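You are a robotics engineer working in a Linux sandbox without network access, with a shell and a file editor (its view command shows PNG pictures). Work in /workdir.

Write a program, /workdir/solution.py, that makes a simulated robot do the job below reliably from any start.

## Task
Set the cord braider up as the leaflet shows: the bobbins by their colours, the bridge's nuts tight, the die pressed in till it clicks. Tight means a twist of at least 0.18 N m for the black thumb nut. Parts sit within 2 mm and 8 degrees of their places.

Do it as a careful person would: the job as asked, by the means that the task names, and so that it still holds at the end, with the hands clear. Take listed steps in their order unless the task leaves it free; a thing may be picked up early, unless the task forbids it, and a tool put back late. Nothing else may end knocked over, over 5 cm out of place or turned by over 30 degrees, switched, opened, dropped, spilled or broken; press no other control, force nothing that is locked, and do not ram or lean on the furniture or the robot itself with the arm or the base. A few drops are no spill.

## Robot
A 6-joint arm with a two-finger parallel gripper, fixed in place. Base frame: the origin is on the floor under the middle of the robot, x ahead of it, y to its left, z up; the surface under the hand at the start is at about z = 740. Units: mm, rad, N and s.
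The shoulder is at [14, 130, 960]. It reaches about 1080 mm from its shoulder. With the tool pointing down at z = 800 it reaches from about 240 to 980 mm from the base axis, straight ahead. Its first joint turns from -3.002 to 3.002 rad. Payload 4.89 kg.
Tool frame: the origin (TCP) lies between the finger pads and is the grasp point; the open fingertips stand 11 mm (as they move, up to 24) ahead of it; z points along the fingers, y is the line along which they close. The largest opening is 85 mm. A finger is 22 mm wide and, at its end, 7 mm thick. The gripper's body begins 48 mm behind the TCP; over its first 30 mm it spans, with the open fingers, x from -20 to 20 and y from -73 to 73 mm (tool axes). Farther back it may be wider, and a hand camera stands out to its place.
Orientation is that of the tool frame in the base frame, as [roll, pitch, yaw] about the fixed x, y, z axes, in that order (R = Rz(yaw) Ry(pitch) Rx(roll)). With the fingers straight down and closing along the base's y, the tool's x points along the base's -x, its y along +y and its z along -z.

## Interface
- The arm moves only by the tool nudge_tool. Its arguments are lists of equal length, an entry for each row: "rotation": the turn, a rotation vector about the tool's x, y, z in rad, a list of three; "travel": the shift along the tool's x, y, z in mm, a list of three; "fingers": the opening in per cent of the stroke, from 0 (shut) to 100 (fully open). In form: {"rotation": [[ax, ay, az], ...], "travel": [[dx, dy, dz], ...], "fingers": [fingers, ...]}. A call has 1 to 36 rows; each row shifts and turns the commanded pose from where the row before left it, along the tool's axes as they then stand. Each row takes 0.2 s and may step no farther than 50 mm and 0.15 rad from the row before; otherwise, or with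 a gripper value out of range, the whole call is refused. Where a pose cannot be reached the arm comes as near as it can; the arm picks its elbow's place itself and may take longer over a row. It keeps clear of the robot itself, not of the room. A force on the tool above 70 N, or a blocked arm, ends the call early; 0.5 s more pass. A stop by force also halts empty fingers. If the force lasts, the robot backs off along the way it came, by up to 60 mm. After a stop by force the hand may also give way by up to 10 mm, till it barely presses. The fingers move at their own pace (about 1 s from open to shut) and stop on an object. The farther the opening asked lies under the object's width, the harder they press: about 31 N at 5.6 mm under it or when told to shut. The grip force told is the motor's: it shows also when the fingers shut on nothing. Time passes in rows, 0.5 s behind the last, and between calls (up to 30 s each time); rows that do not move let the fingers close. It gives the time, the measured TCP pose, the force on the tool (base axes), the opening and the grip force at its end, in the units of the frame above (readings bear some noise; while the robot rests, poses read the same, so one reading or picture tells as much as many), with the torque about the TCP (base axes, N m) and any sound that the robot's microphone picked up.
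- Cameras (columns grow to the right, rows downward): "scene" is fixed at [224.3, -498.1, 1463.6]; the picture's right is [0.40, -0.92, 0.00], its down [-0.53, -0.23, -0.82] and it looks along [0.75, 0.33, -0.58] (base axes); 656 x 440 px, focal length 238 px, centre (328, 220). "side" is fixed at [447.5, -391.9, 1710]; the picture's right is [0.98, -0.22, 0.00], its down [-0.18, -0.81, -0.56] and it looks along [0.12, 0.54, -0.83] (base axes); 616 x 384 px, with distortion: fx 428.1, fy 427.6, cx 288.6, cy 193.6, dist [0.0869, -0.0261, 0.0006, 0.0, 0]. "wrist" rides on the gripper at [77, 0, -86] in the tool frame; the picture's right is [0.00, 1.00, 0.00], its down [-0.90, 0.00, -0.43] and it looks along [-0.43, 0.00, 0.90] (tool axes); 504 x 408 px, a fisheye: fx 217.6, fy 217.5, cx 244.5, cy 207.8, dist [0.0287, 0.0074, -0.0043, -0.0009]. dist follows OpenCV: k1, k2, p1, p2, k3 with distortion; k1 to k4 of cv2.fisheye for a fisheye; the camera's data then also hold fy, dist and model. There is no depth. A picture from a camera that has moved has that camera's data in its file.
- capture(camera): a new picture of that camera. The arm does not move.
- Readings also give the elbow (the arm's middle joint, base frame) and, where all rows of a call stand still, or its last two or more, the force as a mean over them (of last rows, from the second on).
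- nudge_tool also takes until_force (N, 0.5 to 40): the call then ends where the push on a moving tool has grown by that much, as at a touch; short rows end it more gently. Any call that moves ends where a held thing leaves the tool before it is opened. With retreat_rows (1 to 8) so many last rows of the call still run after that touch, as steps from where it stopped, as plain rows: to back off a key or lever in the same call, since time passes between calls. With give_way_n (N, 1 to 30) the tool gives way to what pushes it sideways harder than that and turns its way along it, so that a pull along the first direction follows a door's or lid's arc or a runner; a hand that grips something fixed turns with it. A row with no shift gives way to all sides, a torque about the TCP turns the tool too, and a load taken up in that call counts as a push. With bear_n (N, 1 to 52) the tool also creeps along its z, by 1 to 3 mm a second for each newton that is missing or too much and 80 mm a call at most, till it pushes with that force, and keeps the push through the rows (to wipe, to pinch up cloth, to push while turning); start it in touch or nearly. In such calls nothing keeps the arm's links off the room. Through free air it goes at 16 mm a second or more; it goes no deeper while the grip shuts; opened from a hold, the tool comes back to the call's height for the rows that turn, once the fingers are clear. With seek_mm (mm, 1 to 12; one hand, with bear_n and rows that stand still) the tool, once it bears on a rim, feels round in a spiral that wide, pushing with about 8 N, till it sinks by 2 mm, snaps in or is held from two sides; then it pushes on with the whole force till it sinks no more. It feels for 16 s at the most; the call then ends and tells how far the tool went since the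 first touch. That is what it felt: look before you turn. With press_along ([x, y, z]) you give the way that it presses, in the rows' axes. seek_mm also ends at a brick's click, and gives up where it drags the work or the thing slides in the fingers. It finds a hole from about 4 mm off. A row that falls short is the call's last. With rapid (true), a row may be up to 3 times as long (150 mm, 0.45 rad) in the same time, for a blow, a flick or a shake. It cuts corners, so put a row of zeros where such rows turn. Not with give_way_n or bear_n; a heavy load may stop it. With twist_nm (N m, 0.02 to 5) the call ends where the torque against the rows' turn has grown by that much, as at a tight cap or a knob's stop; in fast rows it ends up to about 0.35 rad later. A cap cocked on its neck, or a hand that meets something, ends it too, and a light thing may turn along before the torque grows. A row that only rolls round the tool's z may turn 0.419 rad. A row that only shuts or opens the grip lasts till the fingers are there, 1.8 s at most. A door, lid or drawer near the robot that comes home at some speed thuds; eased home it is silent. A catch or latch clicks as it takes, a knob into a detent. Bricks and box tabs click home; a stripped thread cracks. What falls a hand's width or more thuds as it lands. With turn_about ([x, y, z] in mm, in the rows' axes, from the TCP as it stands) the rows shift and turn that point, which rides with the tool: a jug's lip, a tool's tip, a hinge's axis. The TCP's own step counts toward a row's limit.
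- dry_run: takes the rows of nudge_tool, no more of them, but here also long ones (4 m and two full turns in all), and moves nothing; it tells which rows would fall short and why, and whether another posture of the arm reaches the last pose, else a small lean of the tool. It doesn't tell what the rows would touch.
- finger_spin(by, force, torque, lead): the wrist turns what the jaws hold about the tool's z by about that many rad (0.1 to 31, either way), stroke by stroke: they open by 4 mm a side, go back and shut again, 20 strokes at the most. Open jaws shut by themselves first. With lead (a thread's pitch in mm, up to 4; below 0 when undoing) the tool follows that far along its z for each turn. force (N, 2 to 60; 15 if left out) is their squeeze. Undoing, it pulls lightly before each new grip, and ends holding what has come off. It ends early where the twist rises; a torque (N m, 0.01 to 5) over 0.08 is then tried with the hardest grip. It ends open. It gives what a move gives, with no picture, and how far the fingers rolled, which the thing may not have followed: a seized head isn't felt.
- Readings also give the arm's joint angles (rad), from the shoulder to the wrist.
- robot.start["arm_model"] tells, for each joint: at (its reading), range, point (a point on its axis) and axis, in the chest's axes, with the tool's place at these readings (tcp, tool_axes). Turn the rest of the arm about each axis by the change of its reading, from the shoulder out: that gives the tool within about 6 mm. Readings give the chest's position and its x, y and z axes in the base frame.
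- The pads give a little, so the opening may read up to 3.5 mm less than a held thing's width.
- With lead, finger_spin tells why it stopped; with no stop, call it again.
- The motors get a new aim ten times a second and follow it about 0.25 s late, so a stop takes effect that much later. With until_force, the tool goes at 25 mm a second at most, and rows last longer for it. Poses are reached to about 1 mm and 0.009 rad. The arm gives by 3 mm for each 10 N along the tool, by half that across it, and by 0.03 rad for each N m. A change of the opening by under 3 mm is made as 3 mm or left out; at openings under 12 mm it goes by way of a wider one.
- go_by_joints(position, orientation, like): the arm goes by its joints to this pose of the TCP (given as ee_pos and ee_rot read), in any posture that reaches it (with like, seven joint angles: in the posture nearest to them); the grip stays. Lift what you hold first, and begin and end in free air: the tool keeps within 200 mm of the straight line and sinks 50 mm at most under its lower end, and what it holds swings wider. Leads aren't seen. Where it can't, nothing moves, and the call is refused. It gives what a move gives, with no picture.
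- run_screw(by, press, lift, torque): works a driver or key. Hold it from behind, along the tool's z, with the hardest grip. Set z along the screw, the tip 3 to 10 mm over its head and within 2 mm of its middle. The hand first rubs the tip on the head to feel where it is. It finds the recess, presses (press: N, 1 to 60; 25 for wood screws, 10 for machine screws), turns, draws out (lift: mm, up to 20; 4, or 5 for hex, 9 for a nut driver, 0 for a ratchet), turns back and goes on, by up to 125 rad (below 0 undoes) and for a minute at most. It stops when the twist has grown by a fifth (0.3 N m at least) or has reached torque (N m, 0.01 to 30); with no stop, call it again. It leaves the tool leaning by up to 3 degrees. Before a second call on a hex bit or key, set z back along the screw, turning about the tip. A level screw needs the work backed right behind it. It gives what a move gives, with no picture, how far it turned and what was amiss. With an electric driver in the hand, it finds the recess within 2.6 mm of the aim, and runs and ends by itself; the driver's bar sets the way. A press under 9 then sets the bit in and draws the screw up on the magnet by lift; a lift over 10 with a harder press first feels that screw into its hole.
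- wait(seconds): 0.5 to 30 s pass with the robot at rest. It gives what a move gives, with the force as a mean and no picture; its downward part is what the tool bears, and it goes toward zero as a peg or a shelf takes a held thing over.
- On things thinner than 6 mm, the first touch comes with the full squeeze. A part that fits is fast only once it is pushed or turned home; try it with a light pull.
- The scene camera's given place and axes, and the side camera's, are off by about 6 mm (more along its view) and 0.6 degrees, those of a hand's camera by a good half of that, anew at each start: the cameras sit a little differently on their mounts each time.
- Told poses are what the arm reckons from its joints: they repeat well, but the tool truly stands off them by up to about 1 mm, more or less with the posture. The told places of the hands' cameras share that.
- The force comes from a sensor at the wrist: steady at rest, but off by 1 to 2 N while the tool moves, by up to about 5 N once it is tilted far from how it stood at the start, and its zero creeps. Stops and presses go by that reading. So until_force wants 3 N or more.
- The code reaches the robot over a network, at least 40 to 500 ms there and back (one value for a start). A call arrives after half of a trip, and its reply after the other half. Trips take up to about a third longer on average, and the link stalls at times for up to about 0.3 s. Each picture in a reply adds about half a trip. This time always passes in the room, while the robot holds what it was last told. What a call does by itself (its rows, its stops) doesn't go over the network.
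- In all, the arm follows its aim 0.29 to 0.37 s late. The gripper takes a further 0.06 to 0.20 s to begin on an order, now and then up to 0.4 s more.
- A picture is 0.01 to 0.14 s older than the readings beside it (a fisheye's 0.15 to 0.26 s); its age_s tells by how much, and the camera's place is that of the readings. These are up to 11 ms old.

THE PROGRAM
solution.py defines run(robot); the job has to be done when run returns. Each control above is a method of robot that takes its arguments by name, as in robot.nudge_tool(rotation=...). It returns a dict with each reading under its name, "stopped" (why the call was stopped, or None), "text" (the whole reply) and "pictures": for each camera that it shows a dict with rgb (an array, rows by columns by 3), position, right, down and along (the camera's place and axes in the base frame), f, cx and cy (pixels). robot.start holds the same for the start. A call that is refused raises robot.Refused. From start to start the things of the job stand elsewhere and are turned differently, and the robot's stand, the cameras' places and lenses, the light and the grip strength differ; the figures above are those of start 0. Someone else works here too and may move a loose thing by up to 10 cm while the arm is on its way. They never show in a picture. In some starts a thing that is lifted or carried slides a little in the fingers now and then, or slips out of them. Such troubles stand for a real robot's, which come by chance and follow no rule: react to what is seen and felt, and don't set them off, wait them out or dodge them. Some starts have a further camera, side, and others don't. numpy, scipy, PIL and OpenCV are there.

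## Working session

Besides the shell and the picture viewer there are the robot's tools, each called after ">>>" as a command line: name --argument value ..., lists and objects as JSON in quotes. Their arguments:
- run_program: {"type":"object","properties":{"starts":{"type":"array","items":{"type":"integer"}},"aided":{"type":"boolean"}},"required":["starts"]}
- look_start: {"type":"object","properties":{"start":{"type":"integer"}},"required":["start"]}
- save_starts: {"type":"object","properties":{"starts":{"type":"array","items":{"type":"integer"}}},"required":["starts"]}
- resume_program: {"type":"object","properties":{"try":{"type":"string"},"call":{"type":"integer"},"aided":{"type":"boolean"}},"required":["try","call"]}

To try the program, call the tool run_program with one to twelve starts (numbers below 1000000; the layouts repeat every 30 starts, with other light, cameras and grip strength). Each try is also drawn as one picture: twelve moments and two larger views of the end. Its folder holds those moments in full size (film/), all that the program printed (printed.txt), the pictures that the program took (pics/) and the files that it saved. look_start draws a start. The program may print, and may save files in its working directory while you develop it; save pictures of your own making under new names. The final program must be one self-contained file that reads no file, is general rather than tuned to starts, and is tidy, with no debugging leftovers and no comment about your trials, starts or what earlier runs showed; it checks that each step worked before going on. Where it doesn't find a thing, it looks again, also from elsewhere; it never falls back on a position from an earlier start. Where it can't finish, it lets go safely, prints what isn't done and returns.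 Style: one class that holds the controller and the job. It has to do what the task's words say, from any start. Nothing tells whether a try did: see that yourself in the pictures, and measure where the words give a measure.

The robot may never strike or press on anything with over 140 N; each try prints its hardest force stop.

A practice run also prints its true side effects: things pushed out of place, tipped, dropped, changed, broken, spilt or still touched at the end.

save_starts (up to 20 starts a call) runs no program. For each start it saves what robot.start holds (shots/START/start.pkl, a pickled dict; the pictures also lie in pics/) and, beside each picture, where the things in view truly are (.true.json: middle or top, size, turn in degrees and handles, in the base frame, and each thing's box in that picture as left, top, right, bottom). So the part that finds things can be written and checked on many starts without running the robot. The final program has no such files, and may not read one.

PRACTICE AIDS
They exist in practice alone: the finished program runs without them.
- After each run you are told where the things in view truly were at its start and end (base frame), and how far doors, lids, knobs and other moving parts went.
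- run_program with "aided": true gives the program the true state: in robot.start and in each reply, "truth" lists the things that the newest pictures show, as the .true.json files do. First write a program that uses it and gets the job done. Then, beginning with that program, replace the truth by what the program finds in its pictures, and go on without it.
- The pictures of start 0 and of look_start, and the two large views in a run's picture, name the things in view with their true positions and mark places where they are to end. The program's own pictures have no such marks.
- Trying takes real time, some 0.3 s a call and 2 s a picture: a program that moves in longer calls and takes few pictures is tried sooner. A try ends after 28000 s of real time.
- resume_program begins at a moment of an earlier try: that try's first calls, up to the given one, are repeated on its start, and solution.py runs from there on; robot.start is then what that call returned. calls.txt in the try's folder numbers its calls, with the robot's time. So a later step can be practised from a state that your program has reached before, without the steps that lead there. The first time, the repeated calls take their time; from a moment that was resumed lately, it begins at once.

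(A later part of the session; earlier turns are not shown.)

View /workdir/runs/018_start0/film.png

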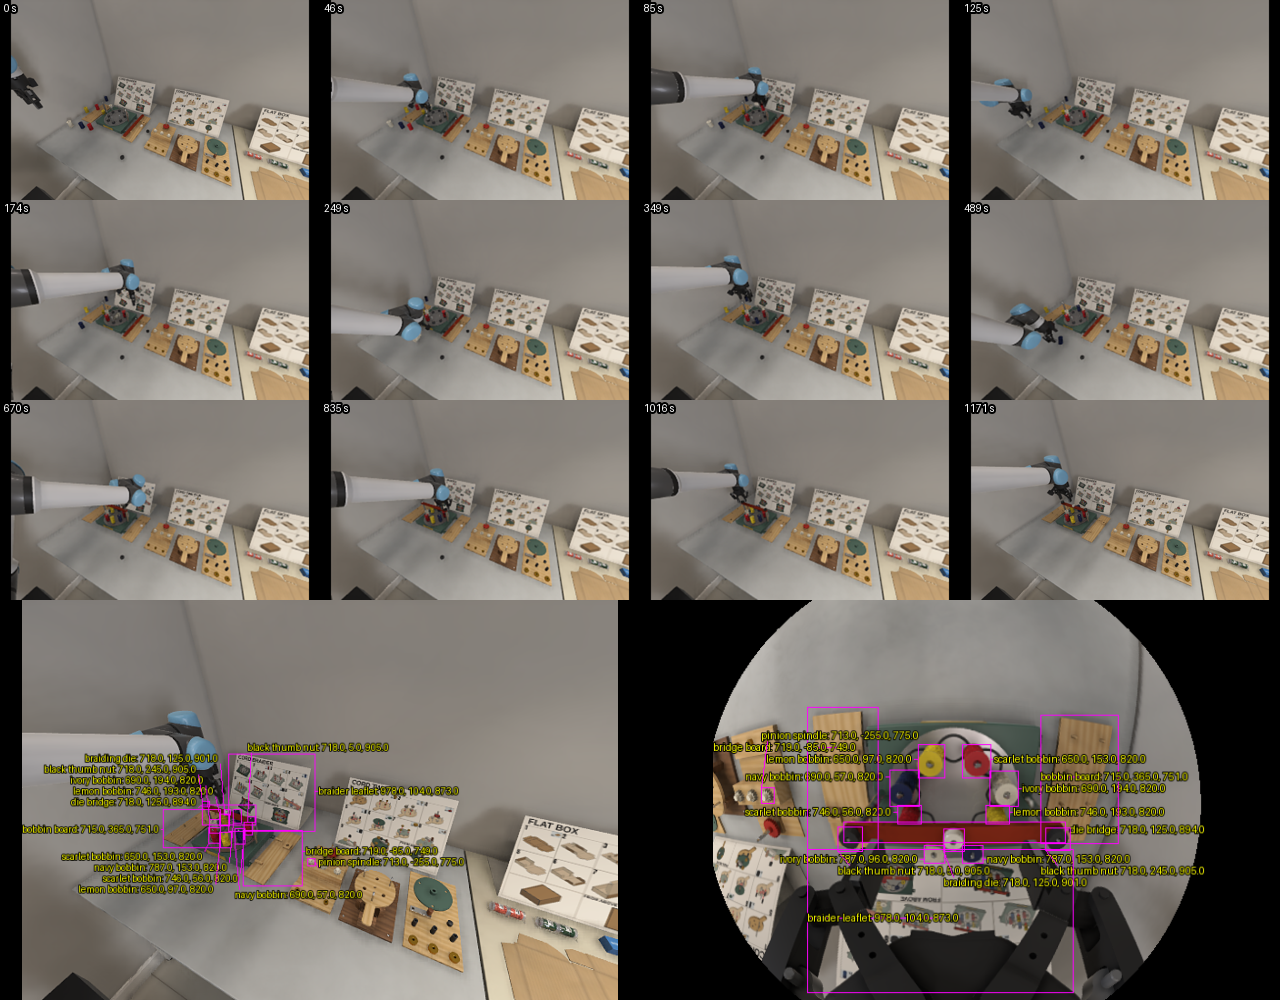

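```bash
cd /workdir/runs/018_start0 && ls; wc log.txt; grep -v '     \. ' log.txt | cut -c1-230
```

```text
calls.txt
film
film.png
log.txt
pics
printed.txt
shots.pkl
solution.py
  546 10659 60797 log.txt
[24 34s]  find_braider -> None   cpu2
[24 34s]  find_furniture -> None   cpu1
[24 34s]  read_leaflet -> (navy, lemon, ivory, scarlet, lemon, navy, scarlet, ivory)   cpu0
[24 34s]  take_stock -> None 
      {kind=scarlet pose=[-170.3  124.6  768.2]T0} 0.86 ERR[-0.32 -0.85  0.18] T0/0 
      {kind=scarlet pose=[ 29.8 271.6 776.3]T0} 0.84 ERR[-0.38 -0.74  0.32] T0/0 
      {kind=ivory pose=[-215.2  299.   770.2]T0} 0.76 ERR[ 0.6  -1.5   2.23] T0/0 
      {kind=ivory pose=[ 86.9 151.1 771.8]T0} 0.75 ERR[-0.15 -0.22  0.84] T0/0 
      {kind=navy pose=[184.3 313.1 768.4]T0} 0.91 ERR[-0.91 -1.22  0.41] T0/0 
      {kind=navy pose=[-187.   203.2  768.7]T0} 0.87 ERR[-0.11 -1.28  0.73] T0/0 
      {kind=lemon pose=[-37.7 341.5 768.3]T0} 0.86 ERR[-0.87 -0.92  0.33] T0/0 
      {kind=lemon pose=[ -0.1 153.9 769.7]T0} 0.82 ERR[-0.22 -0.47  1.72] T0/0 
      {kind=bridge pose=[   2.3 -182.7  762. ]T0} 0.00 ERR[-0.57 -0.06  0.  ] T0/0 
      {kind=nut pose=[-256.1 -262.   747. ]T0} 0.90 ERR[ 0.09 -0.54  0.  ] T0/0 
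      {kind=nut pose=[  -4.7 -312.9  747. ]T0} 0.84 ERR[ 0.49 -0.26  0.  ] T0/0 
      {kind=die pose=[  19.1 -242.2  759.5]T93} 0.73 ERR[ 0.21 -0.58  0.51] T93/90  cpu8
[24 34s]  >> fit (scarlet, [-68.4  28.3 820. ]T0)
[24 34s]    plan_grasp -> {pose=[-170.3  124.6  768.2]T0 tool=[-170.3  124.6  795.6]T180 width=30 tilt=0.00} ERR[-0.32 -0.85  0.18] T0/0  cpu0
[33 56s]   pick -> {pose=[-170.3  124.6  768.2]T0 tool=[-170.3  124.6  795.6]T180 width=30 tilt=0.00}  dbg (0.78, [0.28 0.17 0.1 ]) cpu0
[36 60s]     check_grip -> False ERR[0.73 0.67 1.35] T0/1 dbg (0.61, 0.66, [-0.29  0.08  0.36 -0.09 -0.35 -0.  ]) cpu0
[38 62s]    hover -> [-68.4  28.3 820. ]T0   cpu0
[39 66s]    lower -> 0.75   cpu0
[41 68s]   seat_bobbin -> True   cpu0
[43 69s]   is_seated -> True ERR[-0.38 -0.1   0.  ] T0/0 dbg (0.75, [ 0.47 -0.27  0.  ]) cpu0
[43 69s]  fit -> None   cpu0
[43 69s]  >> fit (scarlet, [ 28.3 -68.4 820. ]T0)
[43 69s]    plan_grasp -> {pose=[ 29.8 271.6 776.3]T0 tool=[ 29.8 271.6 803.7]T180 width=30 tilt=0.00} ERR[-0.38 -0.74  0.32] T0/0  cpu0
[51 81s]   pick -> {pose=[ 29.8 271.6 776.3]T0 tool=[ 29.8 271.6 803.7]T180 width=30 tilt=0.00}  dbg (0.69, [0.46 0.59 0.2 ]) cpu0
[54 86s]     check_grip -> False ERR[0.35 0.97 0.65] T1/0 dbg (0.64, 1.20, [ 0.26 -0.    0.12 -0.   -0.59 -0.  ]) cpu0
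[55 88s]    hover -> [ 28.3 -68.4 820. ]T0   cpu0
[56 92s]    lower -> 0.85   cpu0
[58 94s]   seat_bobbin -> True   cpu0
[60 95s]   is_seated -> True ERR[0.36 0.27 0.  ] T0/0 dbg (0.73, [0.42 0.08 0.  ]) cpu0
[60 95s]  fit -> None   cpu0
[60 95s]  >> fit (ivory, [-28.3  68.4 820. ]T0)
[60 95s]    plan_grasp -> {pose=[ 86.9 151.1 771.8]T0 tool=[ 86.9 149.4 799.1]T172 width=30 tilt=0.00} ERR[-0.15 -0.22  0.84] T0/0  cpu0
[68 107s]   pick -> {pose=[ 86.9 151.1 771.8]T0 tool=[ 86.9 149.4 799.1]T172 width=30 tilt=0.00}  dbg (0.54, [ 0.07 -0.01 -0.  ]) cpu0
[71 112s]     check_grip -> False ERR[ 0.21 -1.14  1.61] T1/0 dbg (0.66, 5.46, [-0.   -0.6  -0.02 -0.32  0.   -0.  ]) cpu0
[73 114s]    hover -> [-28.3  68.4 820. ]T0   cpu0
[74 118s]    lower -> 1.12   cpu0
[76 120s]   seat_bobbin -> True   cpu0
[78 121s]   is_seated -> True ERR[-0.35 -1.02  0.  ] T0/0 dbg (0.63, [-0.17  0.66  0.  ]) cpu0
[78 121s]  fit -> None   cpu1
[78 121s]  >> fit (ivory, [ 68.4 -28.3 820. ]T0)
[78 121s]    plan_grasp -> {pose=[-215.2  299.   770.2]T0 tool=[-215.2  299.   797.6]T180 width=30 tilt=0.00} ERR[ 0.6  -1.5   2.23] T0/0  cpu0
[85 132s]   pick -> {pose=[-215.2  299.   770.2]T0 tool=[-215.2  299.   797.6]T180 width=30 tilt=0.00}  dbg (0.66, [-1.06  0.86 -0.06]) cpu0
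[86 136s]    hover RAISED the ivory part is not in the fingers 
[86 136s]   seat_bobbin RAISED the ivory part is not in the fingers 
[86 136s]   >> recover ()
[87 138s]   recover -> None   cpu0
[87 138s]   >> look_round (ivory)
[118 188s]    take_stock -> None 
      {kind=navy pose=[184.3 313.2 768.2]T0} 0.91 ERR[-0.92 -1.03  0.15] T0/0 
      {kind=navy pose=[-187.2  203.4  768.3]T0} 0.87 ERR[-0.28 -1.13  0.32] T0/0 
      {kind=lemon pose=[-37.7 341.7 768. ]T0} 0.86 ERR[-0.91 -0.67  0.03] T0/0 
      {kind=lemon pose=[ -0.3 154.1 769.6]T0} 0.80 ERR[-0.36 -0.32  1.64] T0/0 
      {kind=bridge pose=[   2.8 -182.5  762. ]T0} 0.00 ERR[-0.13  0.1   0.  ] T0/0 
      {kind=nut pose=[-256.  -261.6  747. ]T0} 0.88 ERR[ 0.16 -0.09  0.  ] T0/0 
      {kind=nut pose=[  -5.4 -311.8  747.4]T0} 0.85 ERR[-0.24  0.83  0.43] T0/0 
      {kind=die pose=[  18.5 -241.7  761.6]T95} 0.72 ERR[-0.4  -0.07  2.57] T95/90 
      {kind=ivory pose=[ -4.4  -7.6 795.8]T91} 0.70 ERR[ 0.58 -0.02  0.8 ] T91/90  cpu10
[118 188s]   look_round -> None   cpu10
[127 208s]    inspect -> None {kind=ivory pose=[ -4.3  -7.7 796.9]T90}ERR[ 0.76 -0.07  1.85] T90/90  cpu1
[127 208s]    plan_grasp -> {pose=[ -4.3  -7.7 796.9]T90 tool=[ -6.1  -7.9 810.1]T172 width=30 tilt=90.00} ERR[ 0.76 -0.07  1.85] T90/90  cpu0
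[136 222s]   pick -> {pose=[ -4.3  -7.7 796.9]T90 tool=[ -6.1  -7.9 810.1]T172 width=30 tilt=90.00}  dbg (0.59, [ 0.01 -0.17 -0.01]) cpu1
[136 222s]   >> set_down (90.00)
[138 223s]    check_grip -> False ERR[-1.23  0.75  1.98] T91/90 dbg (0.58, 25.34, [-0.14  0.01 -1.6  -0.    1.34  0.01]) cpu0
[140 228s]    lower -> 15.88   cpu0
[154 250s]    inspect -> None {kind=ivory pose=[-217.6   -1.5  755.9]T90}ERR[0.46 0.05 0.94] T90/90  cpu1
[154 250s]   set_down -> None   cpu1
[163 265s]    inspect -> None {kind=ivory pose=[-217.5   -1.4  755.5]T90}ERR[0.51 0.1  0.55] T90/90  cpu1
[163 265s]    plan_grasp -> {pose=[-217.5   -1.4  755.5]T90 tool=[-226.5   -3.   771.5]T150 width=30 tilt=0.00} ERR[0.51 0.1  0.55] T90/90  cpu0
[172 280s]   pick -> {pose=[-217.5   -1.4  755.5]T90 tool=[-226.5   -3.   771.5]T150 width=30 tilt=0.00}  dbg (0.60, [ 0.16 -0.03  0.22]) cpu1
[172 280s]    hover -> None   cpu0
[172 280s]   seat_bobbin -> False   cpu0
[172 280s]   >> set_down (0.00)
[174 281s]    check_grip -> False ERR[-3.32 -0.06  2.18] T90/90 dbg (0.65, 15.55, [-1.31  0.    3.3  -0.    0.22 -0.  ]) cpu0
[176 288s]    lower -> 6.20   cpu0
[180 292s]   set_down -> None   cpu0
[180 292s]    plan_grasp -> {pose=[-220.2   -1.8  768. ]T0 tool=[-220.2   -1.8  795.4]T180 width=30 tilt=0.00} ERR[ 0.77 -0.31  0.  ] T0/0  cpu0
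[188 303s]   pick -> {pose=[-220.2   -1.8  768. ]T0 tool=[-220.2   -1.8  795.4]T180 width=30 tilt=0.00}  dbg (0.62, [-0.17  0.3   0.04]) cpu0
[191 308s]     check_grip -> False ERR[-0.74 -0.09  1.98] T0/0 dbg (0.58, 4.42, [-1.06 -1.05  1.83  0.05 -0.05 -0.  ]) cpu0
[192 309s]    hover -> [ 68.4 -28.3 820. ]T0   cpu0
[193 313s]    lower -> 1.98   cpu0
[195 316s]   seat_bobbin -> True   cpu0
[197 317s]   is_seated -> True ERR[-0.61  0.34  0.  ] T0/0 dbg (0.63, [0.6  0.07 0.  ]) cpu0
[197 317s]  fit -> None   cpu14
[197 317s]  >> fit (navy, [ 68.4  28.3 820. ]T0)
[197 317s]    plan_grasp -> {pose=[-187.2  203.4  768.3]T0 tool=[-187.2  203.4  795.7]T180 width=30 tilt=0.00} ERR[-0.28 -1.13  0.32] T0/0  cpu0
[204 327s]   pick -> {pose=[-187.2  203.4  768.3]T0 tool=[-187.2  203.4  795.7]T180 width=30 tilt=0.00}  dbg (0.79, [0.21 0.56 0.27]) cpu0
[205 331s]    hover RAISED the navy part is not in the fingers 
[205 331s]   seat_bobbin RAISED the navy part is not in the fingers 
[205 331s]   >> recover ()
[206 333s]   recover -> None   cpu0
[206 333s]   >> look_round (navy)
[225 359s]    take_stock -> None 
      {kind=navy pose=[184.3 313.3 768. ]T0} 0.91 ERR[-0.83 -0.97  0.  ] T0/0 
      {kind=lemon pose=[-37.6 341.6 768. ]T0} 0.85 ERR[-0.77 -0.75  0.  ] T0/0 
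      {kind=lemon pose=[ -0.1 153.9 769.3]T0} 0.80 ERR[-0.13 -0.51  1.33] T0/0 
      {kind=bridge pose=[   3.  -182.5  762. ]T0} 0.00 ERR[0.08 0.08 0.  ] T0/0 
      {kind=nut pose=[-256.  -261.7  747.1]T0} 0.89 ERR[ 0.16 -0.21  0.15] T0/0 
      {kind=nut pose=[  -4.9 -312.7  747.1]T0} 0.85 ERR[ 0.27 -0.03  0.13] T0/0 
      {kind=die pose=[  18.8 -241.8  761.3]T95} 0.71 ERR[-0.11 -0.16  2.34] T95/90  cpu5
[225 359s]   look_round -> None   cpu6
[225 359s]    plan_grasp -> {pose=[184.3 313.3 768. ]T0 tool=[182.6 310.3 794.9]T165 width=30 tilt=0.00} ERR[-0.83 -0.97  0.  ] T0/0  cpu0
[233 377s]   pick -> {pose=[184.3 313.3 768. ]T0 tool=[182.6 310.3 794.9]T165 width=30 tilt=0.00}  dbg (0.83, [0.27 0.4  0.39]) cpu0
[236 381s]     check_grip -> False ERR[-0.04  0.93  0.23] T0/0 dbg (0.66, 13.86, [ 0.43  0.74  0.04 -0.25  0.14 -0.  ]) cpu0
[238 383s]    hover -> [ 68.4  28.3 820. ]T0   cpu0
[239 387s]    lower -> 0.25   cpu0
[241 390s]   seat_bobbin -> True   cpu0
[243 391s]   is_seated -> True ERR[-0.64 -0.02  0.  ] T0/0 dbg (0.67, [ 0.05 -0.02  0.  ]) cpu0
[243 391s]  fit -> None   cpu6
[243 391s]  >> fit (navy, [-28.3 -68.4 820. ]T0)
[243 391s]   pick RAISED no navy part was found 
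[243 391s]   >> recover ()
[244 394s]   recover -> None   cpu0
[244 394s]   >> look_round (navy)
[275 440s]    take_stock -> None 
      {kind=lemon pose=[-37.6 341.8 768. ]T0} 0.86 ERR[-0.75 -0.62  0.  ] T0/0 
      {kind=lemon pose=[ -0.1 154.1 769.4]T0} 0.80 ERR[-0.17 -0.26  1.38] T0/0 
      {kind=bridge pose=[   2.7 -182.5  762. ]T0} 0.00 ERR[-0.16  0.11  0.  ] T0/0 
      {kind=nut pose=[-255.4 -261.3  747.5]T0} 0.88 ERR[0.74 0.23 0.53] T0/0 
      {kind=nut pose=[  -4.9 -312.6  747.3]T0} 0.85 ERR[0.29 0.04 0.28] T0/0 
      {kind=die pose=[  18.8 -242.1  761.3]T95} 0.71 ERR[-0.02 -0.5   2.3 ] T95/90 
      {kind=navy pose=[-45.3 -45.4 795.8]T92} 0.77 ERR[-0.24 -0.77  0.85] T92/90  cpu5
[275 440s]   look_round -> None   cpu5
[284 457s]    inspect -> None {kind=navy pose=[-45.2 -44.6 796.3]T91}ERR[-0.18  0.05  1.27] T91/90  cpu1
[284 457s]    plan_grasp -> {pose=[-45.2 -44.6 796.3]T89 tool=[-45.1 -44.4 806.6]T179 width=56 tilt=90.00} ERR[-0.18  0.05  1.27] T89/90  cpu3
[293 476s]   pick -> {pose=[-45.2 -44.6 796.3]T89 tool=[-45.1 -44.4 806.6]T179 width=56 tilt=90.00}  dbg (0.68, [ 0.67 -0.18  0.31]) cpu4
[293 476s]   >> set_down (90.00)
[295 477s]    check_grip -> True ERR[ 4.03 -2.82 -4.8 ] T89/90 dbg (0.60, 10.28, [ 6.09  4.1  -0.01  0.01  0.01  8.39]) cpu0
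[297 483s]    lower -> -1.44   cpu0
[311 501s]    inspect -> None {kind=navy pose=[-222.4  -39.7  756.3]T91}ERR[-0.34 -1.19  1.26] T91/90  cpu1
[311 501s]   set_down -> None   cpu1
[320 517s]    inspect -> None {kind=navy pose=[-222.3  -39.5  756.1]T90}ERR[-0.23 -0.95  1.12] T90/90  cpu1
[320 517s]    plan_grasp -> {pose=[-222.3  -39.5  756.1]T90 tool=[-237.3  -57.1  772. ]T150 width=30 tilt=0.00} ERR[-0.23 -0.95  1.12] T90/90  cpu0
[329 533s]   pick -> {pose=[-222.3  -39.5  756.1]T90 tool=[-237.3  -57.1  772. ]T150 width=30 tilt=0.00}  dbg (0.81, [-0.04 -0.02 -0.07]) cpu1
[332 541s]     check_grip -> False ERR[-1.19 -0.98  1.52] T1/0 dbg (0.68, 12.96, [-1.02  0.    1.09 -0.   -1.2  -0.  ]) cpu0
[334 544s]    hover -> [-28.3 -68.4 820. ]T0   cpu0
[335 545s]    lower -> 61.74   cpu0
[336 557s]    feel_in -> 1.53   cpu0
[338 560s]   seat_bobbin -> True   cpu0
[340 561s]   is_seated -> True ERR[-0.27 -0.76  0.  ] T0/0 dbg (0.70, [-0.93 -0.88  0.  ]) cpu0
[340 561s]  fit -> None   cpu12
[340 561s]  >> fit (lemon, [ 28.3  68.4 820. ]T0)
[340 561s]    plan_grasp -> {pose=[ -0.1 154.1 769.4]T0 tool=[ -0.1 159.2 795.7]T158 width=30 tilt=0.00} ERR[-0.17 -0.26  1.38] T0/0  cpu0
[347 574s]   pick -> {pose=[ -0.1 154.1 769.4]T0 tool=[ -0.1 159.2 795.7]T158 width=30 tilt=0.00}  dbg (0.77, [-0.02  0.27 -0.28]) cpu0
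[351 585s]     check_grip -> False ERR[ 0.21 -0.19  0.94] T0/0 dbg (0.65, 19.59, [-0.    1.35 -0.75  0.08  0.   -0.  ]) cpu0
[352 586s]    hover -> [ 28.3  68.4 820. ]T0   cpu0
[353 590s]    lower -> 0.56   cpu0
[355 592s]   seat_bobbin -> True   cpu0
[357 594s]   is_seated -> True ERR[0.29 0.01 0.  ] T0/0 dbg (0.66, [-1.05  0.08  0.  ]) cpu0
[357 594s]  fit -> None   cpu1
[357 594s]  >> fit (lemon, [-68.4 -28.3 820. ]T0)
[357 594s]    plan_grasp -> {pose=[-37.6 341.8 768. ]T0 tool=[-37.6 336.7 794.4]T158 width=30 tilt=0.00} ERR[-0.75 -0.62  0.  ] T0/0  cpu0
[365 606s]   pick -> {pose=[-37.6 341.8 768. ]T0 tool=[-37.6 336.7 794.4]T158 width=30 tilt=0.00}  dbg (0.78, [-0.12  0.3   0.3 ]) cpu0
[368 610s]     check_grip -> False ERR[-0.16  0.37  0.45] T0/0 dbg (0.72, 0.27, [-0.    0.18 -0.17 -0.34  0.    0.  ]) cpu0
[369 612s]    hover -> [-68.4 -28.3 820. ]T0   cpu0
[370 615s]    lower -> 0.36   cpu0
[372 618s]   seat_bobbin -> True   cpu0
[374 619s]   is_seated -> True ERR[-0.34 -0.73  0.  ] T0/0 dbg (0.77, [0.13 0.48 0.  ]) cpu0
[374 619s]  fit -> None   cpu0
[374 619s]  >> fit (bridge, [  0.   0. 894.]T0)
[374 619s]    plan_grasp -> {pose=[   2.7 -182.5  762. ]T0 tool=[   7.9 -182.7  777.5]T162 width=24 tilt=0.00} ERR[-0.16  0.11  0.  ] T0/0  cpu0
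[382 632s]   pick -> {pose=[   2.7 -182.5  762. ]T0 tool=[   7.9 -182.7  777.5]T162 width=24 tilt=0.00}  dbg (0.88, [ 0.53 -0.04  0.07]) cpu0
[385 638s]     check_grip -> False ERR[-0.42 -0.4  -3.69] T1/0 dbg (0.92, 27.39, [ 0.53  0.   -3.47 -0.    1.02 -0.  ]) cpu0
[386 639s]    hover -> [  0.   0. 894.]T0   cpu0
[387 641s]    lower -> -3.08   cpu0
[389 644s]   seat_bridge -> True   cpu0
[391 645s]   is_seated -> True ERR[ 0.01 -0.38  0.  ] T0/0 dbg (0.85, [-0.42 -0.61  0.  ]) cpu0
[391 645s]  fit -> None   cpu0
[391 645s]  >> fit (nut, [   0. -120.  905.]T0)
[391 645s]    plan_grasp -> {pose=[  -4.9 -312.6  747.3]T0 tool=[  -4.9 -312.6  767.4]T180 width=26 tilt=0.00} ERR[0.29 0.04 0.28] T0/0  cpu0
[400 657s]   pick -> {pose=[  -4.9 -312.6  747.3]T0 tool=[  -4.9 -312.6  767.4]T180 width=26 tilt=0.00}  dbg (0.76, [ 0.02 -0.48  0.22]) cpu0
[403 662s]     check_grip -> True ERR[ 0.01 -2.84 -1.13] T32/0 dbg (0.54, -0.73, [ -0.01  -1.96  -1.43 -32.2    0.19   0.01]) cpu0
[406 665s]     check_grip -> True ERR[ 0.09 -2.96 -6.6 ] T0/32 dbg (0.49, 1.96, [-0.   -0.41 -4.73  0.46 -0.   -0.  ]) cpu0
[409 668s]     check_grip -> False ERR[ 0.31 -2.42 -6.64] T0/32 dbg (0.48, 0.08, [ 0.    0.11  0.39 -0.23  0.    0.  ]) cpu0
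[411 670s]    hover -> [   0. -120.  911.]T0   cpu0
[411 670s]   seat_nut -> False   cpu0
[411 670s]   >> set_down (0.00)
[413 672s]    check_grip -> False ERR[ 0.28 -2.41 -6.6 ] T0/32 dbg (0.49, 4.40, [-0.   -0.58 -0.56  0.02 -0.   -0.  ]) cpu0
[415 677s]    lower -> -1.39   cpu0
[419 680s]   set_down -> None   cpu0
[419 680s]    plan_grasp -> {pose=[-219.4 -112.5  747. ]T0 tool=[-219.4 -112.5  769.2]T180 width=26 tilt=0.00} ERR[-0.36 -1.    0.  ] T0/0  cpu0
[427 695s]   pick -> {pose=[-219.4 -112.5  747. ]T0 tool=[-219.4 -112.5  769.2]T180 width=26 tilt=0.00}  dbg (0.76, [-0.13  0.86  0.31]) cpu0
[430 699s]     check_grip -> False ERR[ 0.68  1.73 -0.9 ] T0/1 dbg (0.51, 5.24, [ 0.96  1.67 -1.82 -0.1   0.06 -0.  ]) cpu0
[431 700s]    hover -> [   0. -120.  911.]T0   cpu0
[432 702s]    lower -> 6.69   cpu0
[433 706s]    feel_in -> -0.99   cpu0
[438 862s]   seat_nut -> True   cpu0
[440 863s]   is_seated -> True ERR[ 0.07 -0.38  0.  ] T0/0 dbg (0.60, [ 0.15 -0.26  0.  ]) cpu0
[440 863s]  fit -> None   cpu2
[440 863s]  >> fit (nut, [  0. 120. 905.]T0)
[440 863s]    plan_grasp -> {pose=[-255.4 -261.3  747.5]T0 tool=[-255.4 -261.3  767.7]T180 width=26 tilt=0.00} ERR[0.74 0.23 0.53] T0/0  cpu0
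[448 874s]   pick -> {pose=[-255.4 -261.3  747.5]T0 tool=[-255.4 -261.3  767.7]T180 width=26 tilt=0.00}  dbg (0.76, [-0.57 -0.63  0.29]) cpu0
[451 879s]     check_grip -> True ERR[-0.17 -3.55 -3.95] T2/0 dbg (0.47, 5.29, [ 0.   -3.25 -5.16  2.16 -0.    0.  ]) cpu0
[454 882s]     check_grip -> False ERR[ 0.5  -3.37 -2.36] T1/2 dbg (0.45, 1.75, [-0.    1.02  1.91 -1.08  0.   -0.  ]) cpu0
[455 884s]    hover -> [  0. 120. 911.]T0   cpu0
[456 885s]    lower -> 5.46   cpu0
[457 890s]    feel_in -> -2.12   cpu0
[462 1053s]   seat_nut -> True   cpu0
[464 1054s]   is_seated -> True ERR[-0.06 -0.38  0.  ] T0/0 dbg (0.45, [1.14 0.92 0.  ]) cpu0
[464 1054s]  fit -> None   cpu1
[464 1054s]  >> fit (die, [  0.   0. 901.]T0)
[474 1071s]    inspect -> None {kind=die pose=[  19.  -241.6  759.9]T94}ERR[0.14 0.   0.93] T94/90  cpu1
[474 1071s]    plan_grasp -> {pose=[  19.  -241.6  759.9]T94 tool=[   2.  -243.3  775.8]T139 width=22 tilt=0.00} ERR[0.14 0.   0.93] T94/90  cpu0
[483 1086s]   pick -> {pose=[  19.  -241.6  759.9]T94 tool=[   2.  -243.3  775.8]T139 width=22 tilt=0.00}  dbg (0.61, [-0.09 -0.39 -0.3 ]) cpu1
[483 1086s]   >> set_down (0.00)
[485 1087s]    check_grip -> True ERR[0.05 0.3  1.41] T94/90 dbg (0.37, 9.87, [ -2.26  -0.1   24.36   0.12 -22.97  -0.08]) cpu0
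[487 1093s]    lower -> 3.78   cpu0
[491 1097s]   set_down -> None   cpu0
[491 1097s]    plan_grasp -> {pose=[-220.  -200.4  749. ]T0 tool=[-220.  -200.4  769.9]T180 width=22 tilt=0.00} ERR[ 1.14 -0.86  0.  ] T0/0  cpu0
[499 1108s]   pick -> {pose=[-220.  -200.4  749. ]T0 tool=[-220.  -200.4  769.9]T180 width=22 tilt=0.00}  dbg (0.72, [-0.25 -0.37 -0.07]) cpu0
[499 1108s]    hover -> None   cpu0
[499 1108s]   seat_die -> False   cpu0
[499 1108s]   >> set_down (0.00)
[501 1109s]    check_grip -> True ERR[ 0.56  0.4  -0.66] T0/1 dbg (0.37, 14.09, [ 3.51 -0.94 -3.55  0.86  3.3  -0.02]) cpu0
[503 1113s]    lower -> 2.60   cpu0
[507 1117s]   set_down -> None   cpu0
[507 1117s]    plan_grasp -> {pose=[-219.9 -200.4  749. ]T0 tool=[-219.9 -200.4  769.9]T180 width=22 tilt=0.00} ERR[ 0.24 -0.9   0.  ] T0/0  cpu0
[514 1125s]   pick -> {pose=[-219.9 -200.4  749. ]T0 tool=[-219.9 -200.4  769.9]T180 width=22 tilt=0.00}  dbg (0.69, [ 0.08 -0.24  0.06]) cpu0
[514 1125s]    hover -> None   cpu0
[514 1125s]   seat_die -> False   cpu0
[514 1125s]   >> set_down (0.00)
[516 1127s]    check_grip -> True ERR[-0.11  0.09  0.16] T0/0 dbg (0.33, 8.69, [ 3.97 -1.08 -4.24  0.43  1.58 -0.  ]) cpu0
[518 1130s]    lower -> 3.06   cpu0
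[522 1134s]   set_down -> None   cpu0
[522 1134s]    plan_grasp -> {pose=[-219.7 -201.   749. ]T0 tool=[-219.7 -201.   769.9]T180 width=22 tilt=0.00} ERR[ 0.37 -1.53  0.  ] T0/0  cpu0
[529 1143s]   pick -> {pose=[-219.7 -201.   749. ]T0 tool=[-219.7 -201.   769.9]T180 width=22 tilt=0.00}  dbg (0.69, [-0.11  0.36 -0.09]) cpu0
[532 1148s]     check_grip -> True ERR[ 4.6  -0.6  -5.41] T6/0 dbg (0.50, 14.25, [ 3.18 -0.83 -8.33  1.72  6.52  0.01]) cpu0
[535 1151s]     check_grip -> False ERR[ 7.59  0.45 -7.08] T4/6 dbg (0.54, 2.29, [ 2.31 -0.61 -2.05 -0.99 -3.73 -0.01]) cpu0
[536 1152s]    hover -> [  0.   0. 901.]T0   cpu0
[537 1154s]    lower -> -1.91   cpu0
[544 1165s]   seat_die -> True   cpu0
[546 1166s]   is_seated -> True ERR[ 0.01 -0.38  0.  ] T0/0 dbg (0.82, [0.93 0.13 0.  ]) cpu0
[546 1166s]  fit -> None   cpu3
```

```bash
cd /workdir/runs/018_start0 && grep -E '^\[(8[0-7]|20[0-6]|43[0-9]|45[5-9]|46[0-3]|53[5-9]|54[0-6]) ' log.txt | grep '     \. ' | cut -c1-620; echo; for s in 14 24; do grep -B6 'hover RAISED\|set_down RAISED' ../018_start$s/log.txt | cut -c1-250; done
```

```text
[82 127s]      . nudge_ 1 47.674418604651166  pos [501.5 424.6 829.7] F [0.3 0.  0.1] Tz 0.03 w 40.5 q6 -0.243   
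[83 129s]      . nudge_ 1 47.674418604651166 {'until_force': 6} pos [502.1 424.1 797.5] F [-0.4  0.1  0.5] Tz 0.03 w 40.5 q6 -0.244   
[84 130s]      . nudge_ 1 0.0  pos [502.1 424.  797.7] F [0. 0. 1.] Tz 0.03 w 29.6 q6 -0.236   
[85 132s]      . nudge_ 2 0.0  pos [501.3 423.7 857.5] F [-0.4  0.2 -0.6] Tz 0.01 w 29.6 q6 -0.236   
[86 136s]      . nudge_ 17 0.0  pos [788.   97.7 946.5] F [ 0.  -0.1 -0.2] Tz 0.02 w 0.0 q6 -0.749 stopped in row 17: the held thing left the tool; the commanded pose is now the measured one HEARD thud 
[87 138s]      . nudge_ 2 47.674418604651166 {'until_force': 15} pos [788.   97.7 991.1] F [-0.1  0.2  0. ] Tz 0.0 w 40.0 q6 -0.749   
[201 323s]      . nudge_ 1 47.674418604651166  pos [531.  328.4 828.2] F [-0.3 -0.4  0.4] Tz 0.02 w 40.5 q6 -0.675   
[202 325s]      . nudge_ 1 47.674418604651166 {'until_force': 6} pos [531.3 329.  795.9] F [0.2 0.3 0.4] Tz 0.02 w 40.5 q6 -0.674   
[203 326s]      . nudge_ 1 0.0  pos [531.4 329.  796.1] F [0.3 0.2 0.8] Tz 0.03 w 29.6 q6 -0.674   
[204 327s]      . nudge_ 2 0.0  pos [531.2 328.7 856.3] F [ 0.   0.2 -0.4] Tz 0.01 w 29.6 q6 -0.674   
[205 331s]      . nudge_ 14 0.0  pos [787.1 153.4 938.2] F [ 0.2 -0.3  0.4] Tz 0.02 w 0.0 q6 -1.021 stopped in row 14: the held thing left the tool; the commanded pose is now the measured one  
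[206 333s]      . nudge_ 2 47.674418604651166 {'until_force': 15} pos [786.7 153.4 983.1] F [ 0.3 -0.4 -0.1] Tz 0.0 w 41.1 q6 -1.021   
[431 700s]      . nudge_ 1 0.0  pos [717.4   3.  950. ] F [-0.4 -0.2  0.3] Tz 0.0 w 26.0 q6 -1.25   
[432 702s]      . nudge_ 1 0.0 {'until_force': 4} pos [717.7   2.9 941.8] F [-0.2 -0.1  0.9] Tz 0.02 w 26.0 q6 -1.248 stopped in row 1: the force on the tool changed by as much as was asked; the commanded pose now lies on the row's line, as far along as the tool got  
[433 706s]      . nudge_ 2 0.0 {'bear_n': 6, 'seek_mm': 4, 'press_along': [0.006999942833473392, 0.005592487416806864, 0.9999598616368663]} pos [717.6   4.4 934.1] F [0.4 0.6 1. ] Tz 0.01 w 26.0 q6 -1.251 stopped in row 2: it sank and bears again, or is held from two sides; the commanded pose is now the measured one  time_s: 706.0 | ee_pos: [717.6, 4.4, 934.1] | ee_rot: [3.14, 0.019, -2.096] | contact_force: [0.4, 0.6, 1.0] | mean force: [-0.28, 1.74, 5.15] | ft_torque: [-0.02, -0.08, 0.01] | gripper_width: 26.0 | grip_force: 31.3 | joint angles: [-0.206, 0.456, 0.0, 1.553, 2.014, 1.552, -1.251] | elbow: [243.9, 
[434 709s]      . nudge_ 10 0.0 {'bear_n': 5} pos [717.9   5.6 933.2] F [1.1 3.9 4.6] Tz 0.05 w 25.7 q6 1.752   
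[435 772s]      . finger 0  {'by': 31, 'lead': 1, 'torque': 0.25, 'force': 15} pos [717.8   5.3 931.5] F [-0.5  0.3  0.4] Tz 0.01 w 39.3 q6 2.623   time_s: 772.0 | ee_pos: [717.8, 5.3, 931.5] | ee_rot: [-3.135, -0.018, 0.316] | contact_force: [-0.5, 0.3, 0.4] | mean force: [-0.3, 0.34, 0.44] | ft_torque: [-0.04, -0.08, 0.01] | gripper_width: 39.3 | grip_force: 0.1 | joint angles: [-0.202, 0.456, 0.0, 1.562, 2.028, 1.557, 2.623] | elbow: [245.1, -30.9, 1342.0] | chest position: [-0.0, 0.1, 960.0] | chest axes: [[1.0, 0.0, 0.0], [0.0, 1.0, 0.0], [0.0, 0.0, 1.0]] | fin
[436 835s]      . finger 0  {'by': 31, 'lead': 1, 'torque': 0.25, 'force': 15} pos [717.7   5.4 928.6] F [-0.5  0.3  0.4] Tz 0.01 w 38.4 q6 2.623   time_s: 835.3 | ee_pos: [717.7, 5.4, 928.6] | ee_rot: [3.14, -0.016, 0.319] | contact_force: [-0.5, 0.3, 0.4] | mean force: [-0.37, 0.32, 0.31] | ft_torque: [-0.04, -0.07, 0.01] | gripper_width: 38.4 | grip_force: 0.0 | joint angles: [-0.199, 0.457, 0.0, 1.567, 2.04, 1.564, 2.623] | elbow: [245.0, -30.1, 1341.0] | chest position: [-0.0, 0.1, 960.0] | chest axes: [[1.0, 0.0, 0.0], [0.0, 1.0, 0.0], [0.0, 0.0, 1.0]] | finge
[437 860s]      . finger 0  {'by': 31, 'lead': 1, 'torque': 0.25, 'force': 15} pos [717.7   5.3 928.4] F [-0.5  0.3  0.1] Tz 0.01 w 38.4 q6 1.515 the twist at the wrist rose to the torque asked for  time_s: 860.4 | ee_pos: [717.7, 5.3, 928.4] | ee_rot: [3.126, -0.005, 1.428] | contact_force: [-0.5, 0.3, 0.1] | mean force: [-0.36, 0.26, 0.24] | ft_torque: [-0.03, -0.08, 0.01] | gripper_width: 38.4 | grip_force: 0.1 | joint angles: [-0.199, 0.457, 0.0, 1.569, 2.042, 1.566, 1.515] | elbow: [245.0, -30.1, 1341.0] | chest position: [-0.0, 0.1, 960.0] | chest axes: [[1.0, 0.0, 0.0], [0.0, 1.0, 0.0], [0.0, 0.0, 1.0]] | 
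[438 862s]      . nudge_ 2 43.02325581395349  pos [716.8   4.9 993.3] F [-0.7  0.3  0. ] Tz 0.0 w 38.4 q6 1.515   
[455 884s]      . nudge_ 1 0.0  pos [717.  247.6 949.3] F [0.  0.3 0.6] Tz 0.02 w 26.0 q6 1.571   
[456 885s]      . nudge_ 1 0.0 {'until_force': 4} pos [717.3 247.9 939.7] F [-0.5  0.   1.3] Tz 0.02 w 26.0 q6 1.571 stopped in row 1: the force on the tool changed by as much as was asked; the commanded pose now lies on the row's line, as far along as the tool got  
[457 890s]      . nudge_ 2 0.0 {'bear_n': 6, 'seek_mm': 4, 'press_along': [0.018998856853967315, -0.0035919974082359975, 0.9998130530218443]} pos [717.8 245.7 932.1] F [ 0.3 -0.5  1.1] Tz 0.0 w 26.0 q6 1.569 stopped in row 2: it sank and bears again, or is held from two sides; the commanded pose is now the measured one  time_s: 889.5 | ee_pos: [717.8, 245.7, 932.1] | ee_rot: [3.138, 0.021, 1.745] | contact_force: [0.3, -0.5, 1.1] | mean force: [-0.33, -0.64, 5.11] | ft_torque: [-0.05, -0.05, 0.0] | gripper_width: 26.0 | grip_force: 30.6 | joint angles: [0.173, 0.56, 0.0, 1.393, 1.957, 1.592, 1.569] | elbow: [281.
[458 891s]      . nudge_ 4 0.0 {'bear_n': 5} pos [717.6 245.8 931.7] F [-0.8  0.3  4.4] Tz 0.06 w 26.0 q6 2.77   
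[459 953s]      . finger 0  {'by': 31, 'lead': 1, 'torque': 0.25, 'force': 15} pos [718.2 245.6 928.6] F [0.1 0.1 0.1] Tz 0.02 w 39.3 q6 2.587   time_s: 952.9 | ee_pos: [718.2, 245.6, 928.6] | ee_rot: [3.141, 0.011, 0.721] | contact_force: [0.1, 0.1, 0.1] | mean force: [-0.03, -0.04, 0.19] | ft_torque: [-0.02, -0.01, 0.02] | gripper_width: 39.3 | grip_force: 0.0 | joint angles: [0.168, 0.567, 0.0, 1.386, 1.944, 1.576, 2.587] | elbow: [284.2, 45.1, 1317.9] | chest position: [-0.0, 0.1, 960.0] | chest axes: [[1.0, 0.0, 0.0], [0.0, 1.0, 0.0], [0.0, 0.0, 1.0]] | fing
[460 1016s]      . finger 0  {'by': 31, 'lead': 1, 'torque': 0.25, 'force': 15} pos [718.4 245.4 925.2] F [-0.3  0.1  0.5] Tz 0.03 w 38.4 q6 2.587   time_s: 1015.5 | ee_pos: [718.4, 245.4, 925.2] | ee_rot: [-3.129, 0.012, 0.719] | contact_force: [-0.3, 0.1, 0.5] | mean force: [-0.46, -0.02, 0.38] | ft_torque: [-0.02, -0.06, 0.03] | gripper_width: 38.4 | grip_force: 0.1 | joint angles: [0.164, 0.574, 0.0, 1.384, 1.941, 1.567, 2.587] | elbow: [287.0, 45.0, 1317.1] | chest position: [-0.0, 0.1, 960.0] | chest axes: [[1.0, 0.0, 0.0], [0.0, 1.0, 0.0], [0.0, 0.0, 1.0]] | f
[461 1052s]      . finger 0  {'by': 31, 'lead': 1, 'torque': 0.25, 'force': 15} pos [718.2 245.3 924.7] F [-0.7  0.3  0.4] Tz 0.02 w 38.4 q6 1.189 the twist at the wrist rose to the torque asked for  time_s: 1051.8 | ee_pos: [718.2, 245.3, 924.7] | ee_rot: [-3.129, -0.007, 2.117] | contact_force: [-0.7, 0.3, 0.4] | mean force: [-0.62, 0.37, 0.55] | ft_torque: [-0.04, -0.11, 0.02] | gripper_width: 38.4 | grip_force: 0.0 | joint angles: [0.164, 0.572, 0.0, 1.389, 1.948, 1.569, 1.189] | elbow: [286.0, 44.9, 1316.9] | chest position: [-0.0, 0.1, 960.0] | chest axes: [[1.0, 0.0, 0.0], [0.0, 1.0, 0.0], [0.0, 0.0, 1.0]]
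[462 1053s]      . nudge_ 2 43.02325581395349  pos [719.4 246.  989.9] F [-0.5  0.3 -0.1] Tz -0.01 w 38.4 q6 1.19   
[536 1152s]      . nudge_ 1 0.0  pos [710.6 124.6 947.1] F [0.1 0.8 0.2] Tz 0.03 w 21.6 q6 -0.012   
[537 1154s]      . nudge_ 1 0.0 {'until_force': 4} pos [711.4 124.7 931.2] F [0.1 0.4 0.2] Tz 0.03 w 21.6 q6 -0.012 stopped in row 1: the force on the tool changed by as much as was asked; the commanded pose now lies on the row's line, as far along as the tool got  
[538 1155s]      . nudge_ 2 0.0 {'bear_n': 15} pos [711.7 124.7 930.9] F [-2.8  0.3 17.7] Tz 0.03 w 21.6 q6 -0.012   
[539 1157s]      . nudge_ 1 38.372093023255815  pos [711.6 124.6 930.9] F [-0.3  0.5 -0.2] Tz 0.02 w 32.5 q6 -0.012   
[540 1158s]      . nudge_ 1 38.372093023255815  pos [711.2 124.6 947.2] F [-0.3  0.1 -0.1] Tz 0.02 w 32.5 q6 -0.012   
[541 1160s]      . nudge_ 1 0.0  pos [711.3 124.6 947.2] F [-0.2  0.2 -0.2] Tz 0.0 w 0.0 q6 -0.012   
[542 1162s]      . nudge_ 1 0.0 {'until_force': 35} pos [711.  124.7 940.2] F [-1.7  0.1  4.2] Tz 0.02 w 0.0 q6 -0.012 stopped in row 1: the force on the tool changed by as much as was asked; the commanded pose now lies on the row's line, as far along as the tool got  
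[543 1163s]      . nudge_ 2 0.0  pos [ 707.6  124.3 1004.4] F [-0.1  0.3  0.1] Tz -0.01 w 0.0 q6 -0.014   
[544 1165s]      . nudge_ 1 46.51162790697675  pos [ 707.7  124.2 1004.3] F [-0.2  0.5 -0.1] Tz 0.0 w 40.0 q6 -0.014   

[134 238s]    feel_in -> 3.78   cpu0
[135 240s]      . nudge_ 2 0.0  pos [452.4 730.2 935.2] F [ 0.3 -0.9 -1.1] Tz -0.01 w 29.0 q6 0.225   
[135 240s]   seat_bobbin -> False   cpu1
[135 240s]   >> set_down (0.00)
[137 241s]    check_grip -> False ERR[-2.05 -2.09  4.22] T1/1 dbg (0.61, 10.58, [-1.2  -0.32  0.56 -0.41  1.57  0.  ]) cpu0
[138 243s]      . nudge_ 14 0.0  pos [404.5 678.  950.3] F [0.  0.  0.2] Tz 0.01 w 0.0 q6 0.234 stopped in row 5: the held thing left the tool; the commanded pose is now the measured one HEARD thud 
[138 243s]   set_down RAISED the ivory part is not in the fingers 
```

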